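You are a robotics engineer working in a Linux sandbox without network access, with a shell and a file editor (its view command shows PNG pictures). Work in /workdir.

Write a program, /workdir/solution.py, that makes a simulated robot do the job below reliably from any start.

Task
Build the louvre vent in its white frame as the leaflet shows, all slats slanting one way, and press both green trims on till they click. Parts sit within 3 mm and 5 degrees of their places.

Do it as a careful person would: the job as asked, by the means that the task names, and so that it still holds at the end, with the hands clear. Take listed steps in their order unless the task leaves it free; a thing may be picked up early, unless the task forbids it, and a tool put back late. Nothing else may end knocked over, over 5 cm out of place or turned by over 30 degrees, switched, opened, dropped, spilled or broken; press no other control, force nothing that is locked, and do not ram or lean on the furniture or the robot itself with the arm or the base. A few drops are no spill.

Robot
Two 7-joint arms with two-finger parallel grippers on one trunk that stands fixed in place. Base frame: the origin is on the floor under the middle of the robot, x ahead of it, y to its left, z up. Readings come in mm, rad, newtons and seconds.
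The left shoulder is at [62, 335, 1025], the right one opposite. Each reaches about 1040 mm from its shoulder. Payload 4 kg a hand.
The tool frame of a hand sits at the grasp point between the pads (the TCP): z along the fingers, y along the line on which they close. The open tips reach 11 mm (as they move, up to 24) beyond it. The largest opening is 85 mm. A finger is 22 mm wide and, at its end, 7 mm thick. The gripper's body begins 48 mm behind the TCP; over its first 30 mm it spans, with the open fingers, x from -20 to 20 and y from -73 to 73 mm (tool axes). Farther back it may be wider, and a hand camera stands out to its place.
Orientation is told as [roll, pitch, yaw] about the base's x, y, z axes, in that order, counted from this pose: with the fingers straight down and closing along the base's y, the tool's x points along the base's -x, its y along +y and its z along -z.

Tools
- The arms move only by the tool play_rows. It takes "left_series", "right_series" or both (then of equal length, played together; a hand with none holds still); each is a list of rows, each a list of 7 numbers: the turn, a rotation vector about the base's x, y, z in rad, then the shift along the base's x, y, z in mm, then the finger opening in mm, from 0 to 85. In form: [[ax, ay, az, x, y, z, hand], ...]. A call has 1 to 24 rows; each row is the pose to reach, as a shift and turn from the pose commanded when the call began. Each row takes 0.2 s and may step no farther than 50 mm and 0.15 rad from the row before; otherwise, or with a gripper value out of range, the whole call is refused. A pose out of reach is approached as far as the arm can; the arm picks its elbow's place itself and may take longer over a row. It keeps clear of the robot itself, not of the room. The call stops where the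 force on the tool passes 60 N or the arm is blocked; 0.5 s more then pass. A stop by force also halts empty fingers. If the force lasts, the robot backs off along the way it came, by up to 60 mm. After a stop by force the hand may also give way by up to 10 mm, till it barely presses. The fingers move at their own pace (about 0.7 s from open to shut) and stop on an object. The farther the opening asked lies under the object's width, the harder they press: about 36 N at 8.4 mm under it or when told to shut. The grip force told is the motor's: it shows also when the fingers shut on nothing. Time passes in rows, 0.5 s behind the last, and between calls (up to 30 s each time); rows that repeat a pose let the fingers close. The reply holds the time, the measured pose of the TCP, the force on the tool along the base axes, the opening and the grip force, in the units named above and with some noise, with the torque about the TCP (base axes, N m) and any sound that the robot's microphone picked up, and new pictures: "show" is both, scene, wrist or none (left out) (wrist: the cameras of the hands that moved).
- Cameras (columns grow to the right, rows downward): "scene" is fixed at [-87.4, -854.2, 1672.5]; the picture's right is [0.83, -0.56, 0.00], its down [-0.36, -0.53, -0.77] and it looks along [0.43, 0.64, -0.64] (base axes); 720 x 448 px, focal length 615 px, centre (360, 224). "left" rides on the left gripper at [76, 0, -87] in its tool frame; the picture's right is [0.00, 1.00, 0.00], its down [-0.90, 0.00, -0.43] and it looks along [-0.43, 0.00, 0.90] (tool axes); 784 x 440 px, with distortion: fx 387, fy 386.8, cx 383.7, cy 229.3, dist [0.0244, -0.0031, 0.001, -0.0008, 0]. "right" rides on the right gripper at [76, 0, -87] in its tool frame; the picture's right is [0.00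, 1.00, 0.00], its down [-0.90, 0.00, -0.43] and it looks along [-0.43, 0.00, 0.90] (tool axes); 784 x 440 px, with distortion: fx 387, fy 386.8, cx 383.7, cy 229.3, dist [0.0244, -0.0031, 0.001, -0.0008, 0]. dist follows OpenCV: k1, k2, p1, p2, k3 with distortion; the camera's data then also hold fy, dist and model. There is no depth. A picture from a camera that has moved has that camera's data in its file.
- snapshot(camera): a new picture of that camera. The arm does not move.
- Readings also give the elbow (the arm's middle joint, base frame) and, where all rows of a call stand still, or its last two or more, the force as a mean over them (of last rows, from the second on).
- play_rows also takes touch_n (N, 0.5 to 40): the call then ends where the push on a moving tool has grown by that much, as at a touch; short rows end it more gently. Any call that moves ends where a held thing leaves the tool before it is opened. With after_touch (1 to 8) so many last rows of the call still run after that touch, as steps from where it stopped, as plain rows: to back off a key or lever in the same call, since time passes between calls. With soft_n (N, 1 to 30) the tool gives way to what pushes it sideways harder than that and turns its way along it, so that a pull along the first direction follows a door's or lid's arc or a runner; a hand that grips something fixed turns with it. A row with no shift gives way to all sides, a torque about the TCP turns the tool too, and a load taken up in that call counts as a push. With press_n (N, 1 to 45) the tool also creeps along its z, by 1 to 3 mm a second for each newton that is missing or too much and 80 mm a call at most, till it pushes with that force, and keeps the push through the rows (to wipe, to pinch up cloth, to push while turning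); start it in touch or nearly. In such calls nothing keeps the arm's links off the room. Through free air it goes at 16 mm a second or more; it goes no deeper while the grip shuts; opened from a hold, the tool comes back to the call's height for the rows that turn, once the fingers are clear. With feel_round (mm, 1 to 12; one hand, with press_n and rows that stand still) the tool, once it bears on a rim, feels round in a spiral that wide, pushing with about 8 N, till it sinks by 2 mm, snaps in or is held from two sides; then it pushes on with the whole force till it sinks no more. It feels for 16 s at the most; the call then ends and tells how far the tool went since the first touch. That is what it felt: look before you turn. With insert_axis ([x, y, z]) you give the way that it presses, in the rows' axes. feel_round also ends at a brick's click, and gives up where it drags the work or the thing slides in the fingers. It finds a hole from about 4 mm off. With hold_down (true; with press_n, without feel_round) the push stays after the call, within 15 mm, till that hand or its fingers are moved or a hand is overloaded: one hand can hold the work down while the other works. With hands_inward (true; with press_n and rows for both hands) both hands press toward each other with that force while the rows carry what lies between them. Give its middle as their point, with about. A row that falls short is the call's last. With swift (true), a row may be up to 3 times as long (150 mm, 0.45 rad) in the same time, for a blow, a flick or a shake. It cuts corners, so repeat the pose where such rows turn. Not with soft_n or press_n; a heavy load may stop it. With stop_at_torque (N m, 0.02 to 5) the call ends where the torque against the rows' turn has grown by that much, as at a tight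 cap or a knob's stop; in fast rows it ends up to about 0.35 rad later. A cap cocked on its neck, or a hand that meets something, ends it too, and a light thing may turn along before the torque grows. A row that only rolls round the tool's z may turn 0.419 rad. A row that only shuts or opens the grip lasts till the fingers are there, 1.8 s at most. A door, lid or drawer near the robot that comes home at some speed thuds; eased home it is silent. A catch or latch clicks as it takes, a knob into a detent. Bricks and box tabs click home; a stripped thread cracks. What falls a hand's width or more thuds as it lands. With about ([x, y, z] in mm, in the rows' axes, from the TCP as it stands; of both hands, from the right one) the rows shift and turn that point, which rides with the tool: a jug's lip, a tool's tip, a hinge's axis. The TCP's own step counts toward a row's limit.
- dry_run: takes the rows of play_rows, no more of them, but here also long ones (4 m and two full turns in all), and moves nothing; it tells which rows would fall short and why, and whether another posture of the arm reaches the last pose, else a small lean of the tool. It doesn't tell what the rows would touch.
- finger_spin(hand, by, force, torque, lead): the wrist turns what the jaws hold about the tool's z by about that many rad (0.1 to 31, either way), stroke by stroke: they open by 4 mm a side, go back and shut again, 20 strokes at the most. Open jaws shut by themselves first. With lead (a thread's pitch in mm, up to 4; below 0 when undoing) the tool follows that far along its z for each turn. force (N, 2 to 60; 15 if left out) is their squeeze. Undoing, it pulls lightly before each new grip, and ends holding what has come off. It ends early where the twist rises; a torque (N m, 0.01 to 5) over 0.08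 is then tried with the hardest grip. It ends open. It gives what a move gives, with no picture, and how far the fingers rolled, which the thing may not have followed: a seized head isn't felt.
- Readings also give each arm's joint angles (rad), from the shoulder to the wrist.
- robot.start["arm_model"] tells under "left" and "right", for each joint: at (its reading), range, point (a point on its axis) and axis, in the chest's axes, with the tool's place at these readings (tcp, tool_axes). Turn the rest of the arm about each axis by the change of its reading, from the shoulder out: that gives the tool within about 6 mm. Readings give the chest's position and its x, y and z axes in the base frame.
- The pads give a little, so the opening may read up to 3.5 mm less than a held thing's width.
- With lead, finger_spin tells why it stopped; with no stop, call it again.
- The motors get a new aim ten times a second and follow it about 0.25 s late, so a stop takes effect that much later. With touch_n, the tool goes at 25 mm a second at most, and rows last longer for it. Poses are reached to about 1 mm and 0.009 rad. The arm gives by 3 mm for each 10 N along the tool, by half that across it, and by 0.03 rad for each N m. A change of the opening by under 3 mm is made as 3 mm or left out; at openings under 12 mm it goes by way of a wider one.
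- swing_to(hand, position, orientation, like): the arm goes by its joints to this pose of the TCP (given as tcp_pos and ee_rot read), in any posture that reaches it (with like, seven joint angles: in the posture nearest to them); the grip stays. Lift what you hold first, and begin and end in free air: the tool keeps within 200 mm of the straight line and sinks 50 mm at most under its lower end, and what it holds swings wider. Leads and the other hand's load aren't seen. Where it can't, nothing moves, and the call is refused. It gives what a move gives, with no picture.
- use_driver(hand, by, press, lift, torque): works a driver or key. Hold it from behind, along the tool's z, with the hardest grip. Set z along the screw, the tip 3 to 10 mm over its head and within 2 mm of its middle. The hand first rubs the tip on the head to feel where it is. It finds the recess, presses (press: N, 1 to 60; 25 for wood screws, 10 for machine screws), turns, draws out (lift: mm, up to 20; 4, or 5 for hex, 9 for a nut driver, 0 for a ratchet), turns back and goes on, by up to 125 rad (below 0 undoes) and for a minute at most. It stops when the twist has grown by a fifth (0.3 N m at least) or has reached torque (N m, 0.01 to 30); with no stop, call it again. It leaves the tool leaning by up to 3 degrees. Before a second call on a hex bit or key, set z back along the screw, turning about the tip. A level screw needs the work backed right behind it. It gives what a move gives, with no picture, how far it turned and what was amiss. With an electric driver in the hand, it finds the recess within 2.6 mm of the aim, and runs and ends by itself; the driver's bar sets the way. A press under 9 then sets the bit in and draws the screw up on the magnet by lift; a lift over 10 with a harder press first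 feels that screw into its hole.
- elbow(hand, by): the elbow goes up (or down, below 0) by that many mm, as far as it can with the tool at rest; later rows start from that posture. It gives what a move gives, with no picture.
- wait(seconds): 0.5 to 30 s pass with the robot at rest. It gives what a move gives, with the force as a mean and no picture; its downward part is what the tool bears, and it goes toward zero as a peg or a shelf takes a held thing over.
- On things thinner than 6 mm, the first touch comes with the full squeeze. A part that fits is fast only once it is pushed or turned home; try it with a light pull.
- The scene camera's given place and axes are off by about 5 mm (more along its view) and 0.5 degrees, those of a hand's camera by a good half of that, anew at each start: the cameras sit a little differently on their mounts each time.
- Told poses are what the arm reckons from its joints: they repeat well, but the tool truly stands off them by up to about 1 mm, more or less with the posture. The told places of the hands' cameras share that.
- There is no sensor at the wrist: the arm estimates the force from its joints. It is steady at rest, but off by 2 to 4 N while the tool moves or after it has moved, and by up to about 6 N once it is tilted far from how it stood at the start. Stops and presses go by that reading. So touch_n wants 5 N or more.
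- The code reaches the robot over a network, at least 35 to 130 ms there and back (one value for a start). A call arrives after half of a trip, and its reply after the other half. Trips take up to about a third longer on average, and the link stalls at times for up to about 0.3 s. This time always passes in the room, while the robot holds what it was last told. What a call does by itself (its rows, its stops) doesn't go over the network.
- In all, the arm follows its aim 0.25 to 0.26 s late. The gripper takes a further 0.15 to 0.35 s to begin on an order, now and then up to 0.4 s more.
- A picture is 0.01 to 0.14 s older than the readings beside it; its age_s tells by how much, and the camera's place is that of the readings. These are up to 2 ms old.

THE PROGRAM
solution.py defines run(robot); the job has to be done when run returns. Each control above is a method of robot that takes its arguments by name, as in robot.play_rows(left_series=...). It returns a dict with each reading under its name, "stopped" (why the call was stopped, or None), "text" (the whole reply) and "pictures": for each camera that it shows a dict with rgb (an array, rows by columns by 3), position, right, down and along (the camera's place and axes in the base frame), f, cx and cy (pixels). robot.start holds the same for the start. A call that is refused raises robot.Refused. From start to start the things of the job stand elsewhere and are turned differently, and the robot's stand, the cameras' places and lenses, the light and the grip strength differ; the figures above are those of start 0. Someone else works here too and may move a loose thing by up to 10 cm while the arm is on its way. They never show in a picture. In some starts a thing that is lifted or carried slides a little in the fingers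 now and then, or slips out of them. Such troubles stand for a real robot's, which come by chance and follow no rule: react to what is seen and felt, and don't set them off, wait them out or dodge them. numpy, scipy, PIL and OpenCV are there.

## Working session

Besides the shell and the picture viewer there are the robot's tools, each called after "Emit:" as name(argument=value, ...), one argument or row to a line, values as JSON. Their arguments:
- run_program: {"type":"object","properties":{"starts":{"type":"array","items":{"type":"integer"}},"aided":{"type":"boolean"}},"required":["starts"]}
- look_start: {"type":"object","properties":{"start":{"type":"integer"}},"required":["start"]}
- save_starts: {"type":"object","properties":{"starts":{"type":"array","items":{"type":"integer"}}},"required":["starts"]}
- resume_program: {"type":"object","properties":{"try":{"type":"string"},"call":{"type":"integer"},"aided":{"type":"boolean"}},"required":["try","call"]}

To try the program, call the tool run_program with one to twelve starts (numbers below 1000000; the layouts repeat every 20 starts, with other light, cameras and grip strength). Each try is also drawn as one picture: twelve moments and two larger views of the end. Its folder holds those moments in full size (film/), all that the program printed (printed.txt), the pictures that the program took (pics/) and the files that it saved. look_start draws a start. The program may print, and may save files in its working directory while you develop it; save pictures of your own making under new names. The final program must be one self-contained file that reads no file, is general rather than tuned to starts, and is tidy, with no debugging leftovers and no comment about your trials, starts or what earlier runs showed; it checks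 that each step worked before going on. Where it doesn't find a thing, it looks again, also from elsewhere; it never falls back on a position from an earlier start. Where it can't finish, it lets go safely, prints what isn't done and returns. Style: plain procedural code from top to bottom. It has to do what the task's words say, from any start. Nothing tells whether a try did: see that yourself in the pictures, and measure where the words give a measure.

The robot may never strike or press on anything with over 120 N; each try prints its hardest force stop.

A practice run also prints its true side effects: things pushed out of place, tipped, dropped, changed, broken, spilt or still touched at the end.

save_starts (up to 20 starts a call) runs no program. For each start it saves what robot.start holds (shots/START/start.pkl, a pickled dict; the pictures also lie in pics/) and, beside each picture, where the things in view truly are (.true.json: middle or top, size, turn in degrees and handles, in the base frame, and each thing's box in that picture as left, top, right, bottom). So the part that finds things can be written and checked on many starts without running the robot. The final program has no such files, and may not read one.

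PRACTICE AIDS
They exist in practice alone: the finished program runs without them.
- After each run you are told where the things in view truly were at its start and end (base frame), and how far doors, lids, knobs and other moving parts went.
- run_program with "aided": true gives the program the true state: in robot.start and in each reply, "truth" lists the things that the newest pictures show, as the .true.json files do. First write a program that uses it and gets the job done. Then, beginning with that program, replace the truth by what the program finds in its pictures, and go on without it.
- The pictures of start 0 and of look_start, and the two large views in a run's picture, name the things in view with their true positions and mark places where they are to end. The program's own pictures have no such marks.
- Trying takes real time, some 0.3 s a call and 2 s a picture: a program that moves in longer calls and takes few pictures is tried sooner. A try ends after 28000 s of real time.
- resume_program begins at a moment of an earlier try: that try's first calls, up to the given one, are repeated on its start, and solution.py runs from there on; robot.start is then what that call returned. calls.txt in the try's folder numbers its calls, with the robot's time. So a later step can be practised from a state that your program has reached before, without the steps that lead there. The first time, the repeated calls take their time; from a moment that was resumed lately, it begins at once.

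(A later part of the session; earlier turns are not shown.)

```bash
    return tool(plan["hand"]) @ inv(plan["grip"])


def lift(kind, plan):
    """Draws the held part out from under whatever stands over it, then lifts it."""
    T = in_hand(plan)
    points = surroundings(T)
    points = points[~within(SHAPES[kind], T, points, -0.3)]
    face = T @ face_of(kind, plan["side"])[0]
    ways = [np.array([0, 0, 30.0])] + [face[:3, :3] @ way for way in
                                       ((0, 0, 30), (28, 0, 5), (-28, 0, 5), (0, 40, 5), (0, -40, 5))]
    hits = [sum(within(SHAPES[kind], shifted(T, way * s), points, -0.3).sum() for s in np.arange(1, 11) / 10)
            + sum(within(SHAPES[kind], shifted(T, way + (0, 0, z)), points, -0.3).sum() for z in range(3, 45, 3))
            + 1000 * (way[2] < 0) + 5 * k for k, way in enumerate(ways)]
    log("  way out", hits)  #D
    arm_drop(plan["hand"], kind)  #D
    if np.argmin(hits):
        go(plan["hand"], shifted(T, ways[np.argmin(hits)]) @ plan["grip"], step=6, touch_n=12)
    return holding(plan["hand"], plan["width"]) and carry(kind, plan, in_hand(plan))


def let_go(plan):
    set_fingers(plan["hand"], plan["width"] + 12)
    go(plan["hand"], raised(bot["aim"][plan["hand"]], -50), step=20)


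def lay_down(kind, plan):
    """Puts the held part on a free spot of the table between the frame and the robot."""
    hand, spots = plan["hand"], []
    face = face_of(kind, plan["side"])[0]
    points = surroundings(placed["frame"] @ pose((-150, 0, 0)))
    for x, y, yaw in itertools.product((-130, -160, -190), range(-60, 101, 20), (0, 180)):
        T = placed["frame"] @ pose((x, y, 0), yaw=yaw) @ inv(face)
        T = shifted(T, (0, 0, -lowest_point(kind, T)))
        free = norm(np.maximum(np.abs(put(inv(T @ face), points)[:, :2]) - (0, half_size(kind)[1]), 0), axis=1).min()
        spots.append((5 * strain(hand, T @ plan["grip"]) - min(free, 75) / 10 + abs(T[1, 3] - 40) / 100, T))
    T = min(spots, key=lambda spot: spot[0])[1]
    log("  lay down", offset(placed["frame"], T))  #D
    if carry(kind, plan, in_hand(plan)) and carry(kind, plan, T) and carry(kind, plan, T, 25):
        go(hand, shifted(T, (0, 0, -2)) @ plan["grip"], step=3, touch_n=6)
    mislaid.append((kind, in_hand(plan)))
    let_go(plan)


def hand_over(kind, plan, goal):
    """Has the other hand take a part, that is held by a side, by its top. Returns its plan, or None."""
    giver, taker = plan["hand"], OTHER[plan["hand"]]
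    if not carry(kind, plan, handover_pose(giver, kind, plan["side"])):
        return None
    T, held_at = in_hand(plan), plan["grip"][1, 3] + tip_reach(plan["width"]) * plan["grip"][1, 2]
    face, width = face_of(kind, 0)
    along = held_at - np.copysign(max(44 if kind == "slat" else 60, abs(held_at)), held_at)
    grip = grip_at(face @ pose((0, along, 0)), 90 if T[0, 1] > 0 else 270, BITES[kind][0], width)
    if (T @ grip)[0, 0] < 0:
        grip = grip @ pose(yaw=180)
    travel(taker, raised(T @ grip, -130), 60)
    go(taker, viewpoint(kind, T @ grip))
    views = [look(giver), look(taker)]
    poses = jittered(np.tile(T @ middle_of(kind), (5000, 1, 1)), (4, 5, 4, 3, 14, 10))
    match, U = best_of(kind, views, known(), bred(kind, views, known(), poses), T)
    log("  in giver", match, offset(T, U))  #D
    note(kind, U, views)  #D
    if match < 0.35 or not holding(giver, plan["width"]) or norm(offset(T, U)) > 45:
        return None
    name = note_loose(kind, locate(views[1:], SHAPES[kind], U, doubt_of(1, 0.5, 0.5, 0.2, 0.5, 0.3), known())[0])
    ends = [goal @ pose(yaw=turn) for turn in ((0,) if kind == "holder" else (0, 180))]
    new = {"hand": taker, "grip": grip, "side": 0, "width": width, "gap": width + 22, "touch": False,
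           "end": min(ends, key=lambda end: strain(taker, end @ grip) - 0.1 * SIDE[taker] * (end @ grip)[1, 0])}
    taken = close_on(name, new)
    del placed[name]
    if not taken:
        return None
    set_fingers(giver, plan["width"] + 20)
    go(giver, raised(bot["aim"][giver], -90))
    rest(giver)
    return new


# ---------------------------------------------------------------- fitting a part

def lookout(hand, kind, goal):
    """Where a hand's camera sees both the frame and a part over its goal."""
    x, y, z = placed["frame"][:3, 3]
    if kind == "slat":
        spot = x, goal[1, 3] + 115 * SIDE[hand], z + 150
    else:
        spot = (x + goal[0, 3]) / 2, y + 200 * SIDE[hand], z + 200
    return pose(spot, yaw=-90 * SIDE[hand]) @ pose(pitch=-14) @ FINGERS_DOWN


def centred(kind, grip):
    """A grip as it is once the pads have squared the part up between them."""
    pads = put(grip, (0, 0, 18))
    square = shifted(grip, -pads)
    turn = Rotation.align_vectors([[np.sign(grip[0, 1]), 0, 0]], [grip[:3, 1]])[0]
    return shifted(nudge(np.r_[0, 0, 0, turn.as_rotvec(degrees=True)]) @ square, pads * (0, 1, 1))


def measure(kind, plan):
    """Measures the held part against those that take it, in both hands' pictures, and corrects the grip.

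    Returns whether the part was seen.
    """
    form, own, other = SHAPES[kind], look(plan["hand"]), look(OTHER[plan["hand"]])
    guess = own["tool"] @ inv(centred(kind, plan["grip"]))
    fixed, more = anchored(own, guess, [(form, guess)], TAKERS[kind])
    other = anchored(other, guess, [(form, guess)], TAKERS[kind])[0]
    guess = fixed["pose"] @ inv(own["pose"]) @ guess
    fits = []
    for slide, turn in ((0.7, 0.3), (2.5, 1.5), (7, 7)):
        T, _, doubt = locate([fixed, other], form, guess, doubt_of(0.2, slide, slide, turn, 0.3, 0.15), known(),
                             ([1, 2, 3], [1, 2, 3]))
        held = locate([fixed], form, T, doubt + doubt_of(0.1, 0.2, 0.2, 0.1, 0.1, 0.05), known(), (), (0,))[1]
        U, seen, left = locate([other], form, T, doubt + more + doubt_of(0.2, 0.2, 0.2, 0.1, 0.1, 0.1), known(), [[0, 5]])
        log("  held", kind, slide, held, seen, offset(guess, T), offset(T, U), np.sqrt(np.diag(left))[:3])  #D
        fits.append(((held + seen) / 2 - 0.01 * slide, U))
        if held > 0.6 and seen > 0.7:
            break
    match, T = max(fits, key=lambda fit: fit[0])
    note(kind, T, [fixed, other], guess=own["pose"] @ inv(fixed["pose"]) @ guess)  #D
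    if match > 0.4:
        plan["grip"] = inv(T) @ own["tool"]
    return match > 0.4


def seated(hand, kind, goal):
    """The part's pose if the cameras see it sit in its place, else None."""
    hands = [OTHER[hand]] if kind == "slat" else [hand, OTHER[hand]]
    views = [anchored(look(h), goal, [(SHAPES[kind], goal)], TAKERS[kind])[0] for h in hands]
    T, match, doubt = locate(views, SHAPES[kind], goal, doubt_of(0.3 if kind == "slat" else 0.7, 0.7, 0.7, 0.3, 0.5, 0.3),
                             known(), ([2, 3], [0, 5], [1, 2]), (2,) if kind == "slat" else (1, 2))
    log("  seated", kind, match, offset(goal, T), np.sqrt(np.diag(doubt))[:3])  #D
    note(kind, T, views)  #D
    return T if match > 0.4 and in_place(kind, T, goal) else None


def in_place(kind, T, goal):
    flips = [pose()] if kind == "holder" else [pose(), pose(yaw=180)]
    misses = [np.abs(offset(goal, T @ flip)) for flip in flips]
    return any((miss < (2, 2.5, 2.5, 1, 4, 1.5)).all() for miss in misses)


def fit(kind, plan):
    """Brings the held part into its place. Returns whether it is there."""
    hand, goal = plan["hand"], plan["end"]
    plan["grip"] = centred(kind, plan["grip"])
    hover, here = raised(goal, HOVER[kind]), in_hand(plan)
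    if kind == "slat" and abs(here[0, 1]) < 0.9:
        if not carry(kind, plan, pose(here[:3, 3], yaw=heading(goal[:, 1]) - 90)):
            return False
    if not carry(kind, plan, hover):
        return False
    for attempt in range(5):
        go(hand, hover @ plan["grip"], step=15)
        travel(OTHER[hand], lookout(OTHER[hand], kind, goal), 85)
        if not holding(hand, plan["width"]):
            return False
        if not measure(kind, plan):
            continue
        aside = goal @ pose((-0.6 * np.sign(goal[2, 0]) * (kind == "slat"), 0, 0))
        go(hand, raised(aside, ENTRY[kind] + 4) @ plan["grip"], step=12)
        log("  before", offset(goal, in_hand(plan)), bot["read"][hand + "_force"])  #D
        if holding(hand, plan["width"]):
            go(hand, raised(goal, -2) @ plan["grip"], step=5, touch_n=7)
        log("  after", offset(goal, in_hand(plan)), bot["read"][hand + "_force"])  #D
        if not holding(hand, plan["width"]):
            return False
        if offset(goal, in_hand(plan))[2] < 2.5 and seated(hand, kind, goal) is not None:
            return True
    go(hand, hover @ plan["grip"], step=15)
    return False


def press_trim(trim):
    """Presses on a trim's middle with the shut fingers. Returns whether it clicked."""
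    top = put(trim, (0, 0, 12))
    touches = {hand: raised(pose(top, yaw=-90 * SIDE[hand]) @ FINGERS_DOWN, -tip_reach(0)) for hand in OTHER}
    hand = min(OTHER, key=lambda h: 300 * strain(h, touches[h]) + norm((tool(h) - touches[h])[:3, 3]))
    touch, clicked = touches[hand], False
    rest(OTHER[hand])
    travel(hand, shifted(touch, (0, 0, 30)), 0)
    for force in (30, 40, 40):
        go(hand, shifted(touch, (0, 0, 6)))
        reply = play(hand, [shifted(touch, (0, 0, -depth)) for depth in np.linspace(-4, 36, 21)], touch_n=force)
        clicked = any(sound in reply["text"] for sound in ("snap", "click"))
        log("  press", force, clicked, (tool(hand) - touch)[:3, 3], bot["read"][hand + "_force"], reply.get("heard"))  #D
        if clicked:
            break
    go(hand, shifted(touch, (0, 0, 60)))
    return clicked


# ---------------------------------------------------------------- the job

def slat_place(k):
    """Where a slat sits in slot k of both holders, as they stand."""
    seat = pose((0, FIRST_SLOT - SLOT_PITCH * k, 44), roll=SLANT) @ pose((0, -0.5, -SLOT_DEPTH), yaw=90)
    far, near = (placed[name][:3, 3] + placed[name][:3, :3] @ seat[:3, 3] for name in ("holder far", "holder near"))
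    T = pose((far + near) / 2, yaw=heading(far - near))
    T[:3, :3] = T[:3, :3] @ seat[:3, :3]
    T[:3, 3] -= T[:3, 1] * ((T - placed["frame"])[:3, 3] @ placed["frame"][:3, 0]) * np.sign(T[0, 1])
    return T


def steps():
    """The parts in the leaflet's order, each with its place."""
    F = placed["frame"]
    yield "screen", F @ pose((0, 0, FLOOR))
    yield "holder far", F @ pose((55, 0, FLOOR))
    yield "holder near", F @ pose((-55, 0, FLOOR))
    for k in range(8):
        yield f"slat {k + 1}", slat_place(k)
    yield "trim far", F @ pose((54.5, 0, POST_TOP + 1))
    yield "trim near", F @ pose((-54.5, 0, POST_TOP + 1))


def next_part(kind, goal):
    """The name of the loose part to use next, a mislaid one first; None if none is found."""
    for k in reversed(range(len(mislaid))):
        if mislaid[k][0] == kind:
            return find_again(*mislaid.pop(k))
    if not loose(kind):
        return find_again(kind, None)
    return min(loose(kind), key=lambda name: placed[name][0, 3] if kind == "slat" else norm((placed[name] - goal)[:3, 3]))


def put_in(source, goal, variety):
    """One attempt to bring a loose part to its place. Returns its pose there, or None."""
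    kind = kind_of(source)
    plan = pick(source, goal, variety)
    last = placed.pop(source)
    if plan is None:
        mislaid.append((kind, last))
        return None
    if lift(kind, plan):
        if plan["side"] and can_hand_over(plan["hand"], kind, plan["grip"][1, 3]):
            plan = hand_over(kind, plan, goal) or plan
            if plan["side"]:
                rest(OTHER[plan["hand"]])
        if not plan["side"] and fit(kind, plan):
            let_go(plan)
            T = seated(plan["hand"], kind, plan["end"])
            if T is None:
                mislaid.append((kind, goal))
            return T
    if holding(plan["hand"], plan["width"]):
        rest(OTHER[plan["hand"]])
        lay_down(kind, plan)
    else:
        log("  LOST", kind, offset(placed["frame"], in_hand(plan)))  #D
        mislaid.append((kind, in_hand(plan)))
        let_go(plan)
    return None


def install(name, goal):
    """Puts a part in its place, with new attempts after a miss or a drop. Returns whether it is there."""
    kind = kind_of(name)
    for attempt in range(8):
        source = next_part(kind, goal)
        if source is None:
            return False
        T = placed.pop(source) if in_place(kind, placed[source], goal) else put_in(source, goal, max(0, attempt - 1))
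        if T is not None:
            placed[name] = T
            return kind != "trim" or press_trim(goal)
    return False


def run(robot):
    bot.update(robot=robot, read=dict(robot.start), grip={hand: 85 for hand in OTHER},
               mount={hand: MOUNT for hand in OTHER}, aim={})
    resume() if RESUME else survey(find_frame())
    for name, place in itertools.islice(steps(), STOP):
        if name in placed:
            continue
        checkpoint(name)  #D
        log("STEP", name)  #D
        if not install(name, place):
            print("Not done:", name)
            break
    for hand in OTHER:
        rest(hand)
E
python3 - <<'E'
s=open('/workdir/src/e_job.py').read()
s=s.replace('''    view, axes = look(hand), own_axes(inv(tool(hand)) @ T @ pose(yaw=0)) if 0 else own_axes(T)
    axes = own_axes(inv(tool(hand)) @ T)
''','''    view, axes = look(hand), own_axes(inv(tool(hand)) @ T)
''').replace(', plan["gap"], touch_n=None)',', plan["gap"])').replace("centred(kind, ","centred(")
open('/workdir/src/e_job.py','w').write(s)
s=open('/workdir/dev/debug.py').read()
s=s.replace('''        hands = 999 if norm((tool("left") - tool("right"))[:3, 3]) > 330 else clearance(hand_shape(opening("left")), tool("left"), [(hand_shape(opening("right")), tool("right"))])''','''        hands = 999
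        if norm((tool("left") - tool("right"))[:3, 3]) < 330:
            Q = put(inv(tool("right")) @ tool("left"), skin(hand_shape(opening("left")))[::7]); B = hand_shape(opening("right"))["boxes"]
            hands = norm(np.maximum(np.maximum(B[:, 0] - Q[:, None], Q[:, None] - B[:, 1]), 0), axis=-1).min()''').replace("hands < 35","hands < 8")
open('/workdir/dev/debug.py','w').write(s)
E
cat > dev/t_plan.py <<'E'
from dev.off import *
import dev.off as O
O.log=lambda *a: None if 'anchor' in a[0] or 'bred' in a[0] or 'fallen' in a[0] else log(*a)
store={}
cache=L('dev/found.pkl') if os.path.exists('dev/found.pkl') else {}
for p in sorted(glob.glob('runs/019*/d*.pkl')):
    r=p.split('/')[1]; d=L(p); vs=[V(r,i) for i in d['ids']]; placed.clear(); placed.update(vs[0]['placed']); bot['read']=vs[0]['read']; kind=d['kind']
    if p not in cache:
        prev={'%s loose f%d'%(k,i):T for i,(q,(k,m,T)) in enumerate(cache.items()) if q.split('/')[1]==r}
        placed.update(prev); vs=[anchored(v,placed['frame'])[0] for v in vs]
        cache[p]=(kind,*best_of(kind,vs,known(),bred(kind,vs,known(),scattered(kind,d['last']@middle_of(kind),35)),pose()))
        for k in prev: del placed[k]
        pickle.dump(cache,open('dev/found.pkl','wb'))
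    _,m,T=cache[p]
    name=note_loose(kind,T); F=placed['frame']
    goal=slat_place(4) if kind=='slat' else F@pose({'screen':(0,0,3),'holder':(55,0,3),'trim':(54,0,63)}[kind])
    t=time.time(); print(r[9:],d['ids'][0],'%.2f'%m,T[2,:3],end=' '); plan_grip(name,goal,0)
    if time.time()-t>6: print('   slow',time.time()-t)
E
time python3 dev/t_plan.py
```

```text
0 51 0.69 [ 0.83 -0.55  0.  ]   plan slat loose 0 (np.float64(8.9), 'left', 90, array([-16.17,   0.  ,   0.  ,  12.  ,  13.52,   8.  ,  93.38]))
0 58 0.66 [-0.94  0.01  0.33]   plan slat loose 0 (np.float64(7.6), 'left', -90, array([ 24.25,   0.  ,   0.  ,  12.  ,  12.31,   8.  , 210.93]))
0 65 0.76 [-0.73  0.    0.68]   plan slat loose 0 (np.float64(3.8), 'right', 0, array([  0.  ,   0.  ,   0.  ,  12.  ,  43.19,  16.  , 180.27]))
0 72 0.73 [-0.97 -0.22  0.13]   plan slat loose 0 (np.float64(11.7), 'right', -90, array([ 32.33,   0.  ,   0.  ,  12.  ,  12.14,   8.  , 142.42]))
0 79 0.87 [-0.  0.  1.]   plan trim loose 0 (np.float64(6.2), 'left', 0, array([-66.67,   0.  ,   0.  ,  12.  ,  11.37,   9.5 , 191.06]))
1 51 0.86 [ 0.01 -0.01  1.  ]   plan slat loose 0 (np.float64(2.4), 'right', 0, array([ 0.  ,  0.  ,  0.  , 12.  , 39.86, 16.  , 90.27]))
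1 58 0.84 [-0.99  0.09 -0.11]   plan slat loose 0 (np.float64(12.2), 'left', -90, array([ 16.17,   0.  , -12.  ,   6.  ,   3.53,   3.53, 211.36]))
1 65 0.75 [ 1.   -0.01  0.01]   plan slat loose 0 (np.float64(10.1), 'left', 90, array([ 48.5 , -10.  ,   0.  ,  12.  ,   3.99,   3.99, 105.67]))
1 72 0.82 [ 0.01 -0.01  1.  ]   plan slat loose 0 (np.float64(2.7), 'right', 0, array([ 0.  ,  0.  ,  0.  , 12.  , 40.4 , 16.  , 90.02]))
1 81 0.94 [-0.01  0.    1.  ]   plan trim loose 1 (np.float64(4.6), 'left', 0, array([ 33.33,   0.  ,   0.  ,  12.  ,  11.74,   9.5 , 178.78]))
10 8 0.96 [-0.14 -0.04  0.99]   plan screen loose 0 (np.float64(3.2), 'left', 0, array([  0.  ,   0.  ,   0.  ,  12.  ,  15.  ,  12.5 , 165.38]))
10 15 0.00 [-1.  -0.  -0.1]   plan holder loose 0 None
10 22 0.00 [-0.12  0.   -0.99]   plan holder loose 0 None
12 35 0.69 [0.91 0.   0.41]   plan slat loose 0 None
12 42 0.67 [-1.   -0.01 -0.  ]   plan slat loose 0 (np.float64(12.2), 'right', -90, array([-32.33,   0.  ,   0.  ,  12.  ,   4.93,   4.93,  89.62]))
12 49 0.75 [-0.93 -0.05  0.36]   plan slat loose 0 (np.float64(12.5), 'right', 0, array([-16.17,   0.  , -24.  ,   6.  ,   5.2 ,   3.7 , 177.68]))
12 56 0.72 [ 1.   -0.01  0.01]   plan slat loose 0 (np.float64(12.4), 'right', 90, array([ 32.33,   0.  ,   0.  ,  12.  ,   4.65,   4.65, 111.67]))
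12 64 0.08 [-0.99 -0.02  0.14]   plan trim loose 0 (np.float64(6.8), 'left', -90, array([-33.33,   0.  ,   0.  ,  12.  ,  11.63,   9.5 , 264.35]))
16 8 0.84 [-0.39 -0.    0.92]   plan screen loose 0 (np.float64(7.4), 'right', 0, array([  0.  ,  20.  ,   0.  ,  12.  ,  11.24,   9.74, 236.46]))
16 15 0.66 [-0.98  0.16  0.14]   plan holder loose 0 (np.float64(8.2), 'left', -90, array([-16.67,   0.  ,   0.  ,  12.  ,  10.4 ,   8.9 , 264.41]))
16 22 0.90 [-1.    0.   -0.01]   plan holder loose 0 (np.float64(6.8), 'right', -90, array([33.33,  0.  ,  0.  , 12.  , 11.71,  9.5 , 88.78]))
2 54 0.77 [-0.94  0.08  0.32]   plan slat loose 0 None
2 61 0.61 [ 0.99 -0.03  0.14]   plan slat loose 0 None
2 68 0.78 [-1.    0.    0.02]   plan slat loose 0 (np.float64(7.2), 'left', -90, array([-32.33,   0.  ,   0.  ,  12.  ,  42.89,   8.  , 180.04]))
2 75 0.70 [0.94 0.06 0.33]   plan slat loose 0 None
2 82 0.95 [-0.02 -0.    1.  ]   plan trim loose 0 (np.float64(2.7), 'left', 0, array([  0.  ,   0.  ,   0.  ,  12.  ,  11.53,   9.5 , 180.21]))
3 64 0.69 [ 0.97 -0.23  0.04]   plan slat loose 0 (np.float64(9.1), 'left', 90, array([-16.17,   0.  ,   0.  ,  12.  ,   7.44,   5.94,  99.65]))
3 71 0.89 [0.96 0.   0.29]   plan slat loose 0 (np.float64(16.1), 'right', 90, array([-32.33,   0.  , -24.  ,   6.  ,   9.49,   7.99,  81.68]))
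3 78 0.83 [ 0.97 -0.2   0.16]   plan slat loose 0 (np.float64(12.3), 'left', 90, array([-48.5 , -10.  , -20.  ,  12.  ,  15.25,   8.  ,  78.77]))
3 85 0.64 [-0.99 -0.02  0.12]   plan slat loose 0 None
3 94 0.95 [0. 0. 1.]   plan trim loose 0 (np.float64(3.5), 'left', 0, array([-16.67,   0.  ,   0.  ,  12.  ,  11.71,   9.5 , 181.76]))
4 8 0.86 [-0.06  0.13  0.99]   plan screen loose 0 (np.float64(2.3), 'left', 0, array([  0.  ,   0.  ,   0.  ,  12.  ,  15.  ,  12.5 , 244.29]))
4 15 0.85 [ 1.    0.   -0.01]   plan holder loose 0 (np.float64(16.4), 'right', 90, array([100.  , -10.  ,   8.  ,   6.  ,   3.28,   3.28, 267.27]))
4 22 0.87 [-1.    0.   -0.01]   plan holder loose 0 (np.float64(6.9), 'right', -90, array([ 33.33,   0.  ,   0.  ,  12.  ,  11.65,   9.5 , 269.88]))
real	8m10.567s
user	8m23.762s
sys	0m0.406s
```

```bash
cd /workdir && ls -la . src dev && wc -l src/* && cat dev/build.sh && cat dev/debug.py
```

```text
.:
total 8204
drwxr-xr-x 10 agent agent    4096 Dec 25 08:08 .
drwxr-xr-x 22 root  root     4096 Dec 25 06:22 ..
drwxr-xr-x  2 agent agent    4096 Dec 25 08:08 __pycache__
-rw-r--r--  1 agent agent   23216 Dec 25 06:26 all.txt
drwxr-xr-x  2 agent agent    4096 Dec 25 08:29 dev
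-rw-r--r--  1 agent agent 1141690 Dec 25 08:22 m0.png
-rw-r--r--  1 agent agent 3590743 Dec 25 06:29 m1.png
-rw-r--r--  1 agent agent 3539883 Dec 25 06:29 m2.png
drwxr-xr-x  2 agent agent    4096 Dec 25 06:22 pics
drwxr-xr-x 43 agent agent    4096 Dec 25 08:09 runs
drwxr-xr-x 22 agent agent    4096 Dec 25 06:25 shots
-rw-r--r--  1 agent agent   50024 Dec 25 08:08 solution.py
drwxr-xr-x  2 agent agent    4096 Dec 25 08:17 src
drwxr-xr-x  2 agent agent    4096 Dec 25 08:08 src_018
drwxr-xr-x  3 agent agent    4096 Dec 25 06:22 start0
-rw-r--r--  1 agent agent     342 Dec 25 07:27 t.py

dev:
total 108
drwxr-xr-x  2 agent agent  4096 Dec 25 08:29 .
drwxr-xr-x 10 agent agent  4096 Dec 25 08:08 ..
-rw-r--r--  1 agent agent  5387 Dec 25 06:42 ba.pkl
-rw-r--r--  1 agent agent  6045 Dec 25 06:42 ba.py
-rw-r--r--  1 agent agent  1750 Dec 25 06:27 base.py
-rwxr-xr-x  1 agent agent   226 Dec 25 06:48 build.sh
-rw-r--r--  1 agent agent  4065 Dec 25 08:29 debug.py
-rw-r--r--  1 agent agent  7370 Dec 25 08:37 found.pkl
-rwxr-xr-x  1 agent agent   169 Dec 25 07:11 lg
-rw-r--r--  1 agent agent   941 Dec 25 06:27 mont.py
-rw-r--r--  1 agent agent  2371 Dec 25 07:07 off.py
-rw-r--r--  1 agent agent   409 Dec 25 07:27 res.py
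-rw-r--r--  1 agent agent   563 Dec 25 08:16 t1.py
-rw-r--r--  1 agent agent  1269 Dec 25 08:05 t_held.py
-rw-r--r--  1 agent agent  1281 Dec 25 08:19 t_lost.py
-rw-r--r--  1 agent agent  1159 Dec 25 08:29 t_plan.py
-rw-r--r--  1 agent agent  1681 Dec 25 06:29 tools.py
-rw-r--r--  1 agent agent  5123 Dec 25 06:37 vis.py
-rw-r--r--  1 agent agent 10079 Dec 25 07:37 x.py
-rw-r--r--  1 agent agent  2021 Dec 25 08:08 x_drops.py
-rw-r--r--  1 agent agent   289 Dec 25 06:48 x_survey.py

src:
total 80
drwxr-xr-x  2 agent agent  4096 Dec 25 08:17 .
drwxr-xr-x 10 agent agent  4096 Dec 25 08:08 ..
-rw-r--r--  1 agent agent  8074 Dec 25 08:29 a_geo.py
-rw-r--r--  1 agent agent 10824 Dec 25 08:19 b_vis.py
-rw-r--r--  1 agent agent  5855 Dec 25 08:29 c_mot.py
-rw-r--r--  1 agent agent  7279 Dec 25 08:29 d_find.py
-rw-r--r--  1 agent agent 10311 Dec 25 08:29 d_lost.py
-rw-r--r--  1 agent agent 22216 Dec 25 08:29 e_job.py
  198 src/a_geo.py
  206 src/b_vis.py
  144 src/c_mot.py
  171 src/d_find.py
  195 src/d_lost.py
  472 src/e_job.py
 1386 total
#!/bin/bash
# usage: build.sh [extra file]  (dev build)
cd /workdir
cat src/a_geo.py dev/debug.py src/b_vis.py src/c_mot.py $(ls src/d_*.py src/e_*.py src/f_*.py 2>/dev/null) $1 > solution.py
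python3 -m py_compile solution.py


import pickle, time
np.set_printoptions(precision=2, suppress=True, linewidth=220)
DBG = {"n": 0, "calls": 0, "t0": time.time(), "log": open("log.txt", "w")}
def log(*a):
    print("[%d %.0f]" % (DBG["calls"], bot["read"].get("t", 0)), *[("%.2f" % x if isinstance(x, (float, np.floating)) else x) for x in a], file=DBG["log"], flush=True)
def trace(control, arguments, reply):
    DBG["calls"] += 1
    usual = ("t:", "chest", "stops so far") + tuple(h + k for h in ("left", "right") for k in ("_tcp_pos", "_ee_rot", "_force", "_mean force", "_ft_torque", "_finger_gap", "_gripper_force", "_joint angles", "_elbow", " joints allow"))
    extra = [l for l in reply["text"].splitlines() if l.strip() and not l.startswith(usual) and not l.startswith(("picture", "pics/"))]
    try:
        P = []
        for h in ("left", "right"):
            w = put(tool(h), (0, 0, -310)); e = np.array(bot["read"][h + "_elbow"]); t = put(tool(h), (0, 0, -100))
            P.append(np.r_[np.linspace(e, w, 12), np.linspace(w, t, 8)])
        arms = norm(P[0][:, None] - P[1], axis=-1).min() - 100
        hands = 999
        if norm((tool("left") - tool("right"))[:3, 3]) < 330:
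            Q = put(inv(tool("right")) @ tool("left"), skin(hand_shape(opening("left")))[::7]); B = hand_shape(opening("right"))["boxes"]
            hands = norm(np.maximum(np.maximum(B[:, 0] - Q[:, None], Q[:, None] - B[:, 1]), 0), axis=-1).min()
        if arms < 60 or hands < 8: log("   CLOSE arms", arms, "hands", hands)
    except Exception as e: log("ERR", e)
    if extra: log("   reply", control, str(extra).replace("the force on the tool changed by as much as was asked; the commanded pose now lies on the row's line, as far along as the tool got", "TOUCH"))
def keep(view, hand):
    DBG["n"] += 1
    view["id"] = DBG["n"]
    slim = {k: v for k, v in view.items() if k not in ("image", "masks", "hands")}
    slim["hands"] = [({"boxes": s["boxes"]}, T) for s, T in view["hands"]]
    rgb = bot["read"]["pictures"][hand]["rgb"]
    slim["jpg"] = cv2.imencode(".jpg", rgb[:, :, ::-1], [cv2.IMWRITE_JPEG_QUALITY, 97, cv2.IMWRITE_JPEG_SAMPLING_FACTOR, cv2.IMWRITE_JPEG_SAMPLING_FACTOR_444])[1]
    slim["told"] = view_of(bot["read"]["pictures"][hand])["pose"]
    slim["read"] = {k: v for k, v in bot["read"].items() if k not in ("pictures", "arm_model")}
    slim["placed"] = dict(placed)
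    slim["hand"] = hand; slim["call"] = DBG["calls"]; slim["mount"] = dict(bot["mount"])
    pickle.dump(slim, open("v%03d.pkl" % DBG["n"], "wb"))
def note(kind, T, views, **k):
    pickle.dump({**k, "kind": kind, "T": T, "views": [(v["id"], v["pose"]) for v in views]}, open("f%03d.pkl" % views[0]["id"], "wb"))
STOP = 99
RESUME = None
def checkpoint(name):
    pickle.dump({"placed": placed, "mount": bot["mount"], "aim": bot["aim"], "grip": bot["grip"], "calls": DBG["calls"]}, open("c_%s.pkl" % name.replace(" ", "_"), "wb"))
    log("cpu", time.process_time(), "real", time.time() - DBG["t0"])
def resume():
    st = pickle.loads(RESUME)
    placed.update(st["placed"]); bot.update(mount=st["mount"], aim=st["aim"], grip=st["grip"]); DBG["calls"] = st["calls"]
    if "chest position" not in bot["read"]: bot["read"]["chest position"] = [0, 0, 1024.6]

DROP = {"plan": lambda kind: None, "rows": None}
def arm_drop(hand, kind):
    DROP.update(rows=DROP["plan"](kind), hand=hand, kind=kind)
def inject(control, arguments):
    key = str(DROP.get("hand")) + "_series"
    if DROP["rows"] is None or control != "play_rows" or key not in arguments: return None
    rows = [list(r) for r in arguments[key]]
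    if len(rows) <= DROP["rows"]:
        DROP["rows"] -= len(rows); return None
    k = DROP["rows"]; DROP["rows"] = None
    width = bot["read"][DROP["hand"] + "_finger_gap"]
    rows = rows[:min(k + 3, 23)]
    for r in rows[k:]: r[6] = max(12.5, width + 5)
    bot["robot"].play_rows(**{key: rows + rows[-1:]}); DBG["calls"] += 1
    reply = dict(bot["robot"].play_rows(**{key: [[0] * 7] * 3}))
    reply["stopped"] = "INJECTED DROP"; reply["text"] += "\nINJECTED DROP"
    return reply
```

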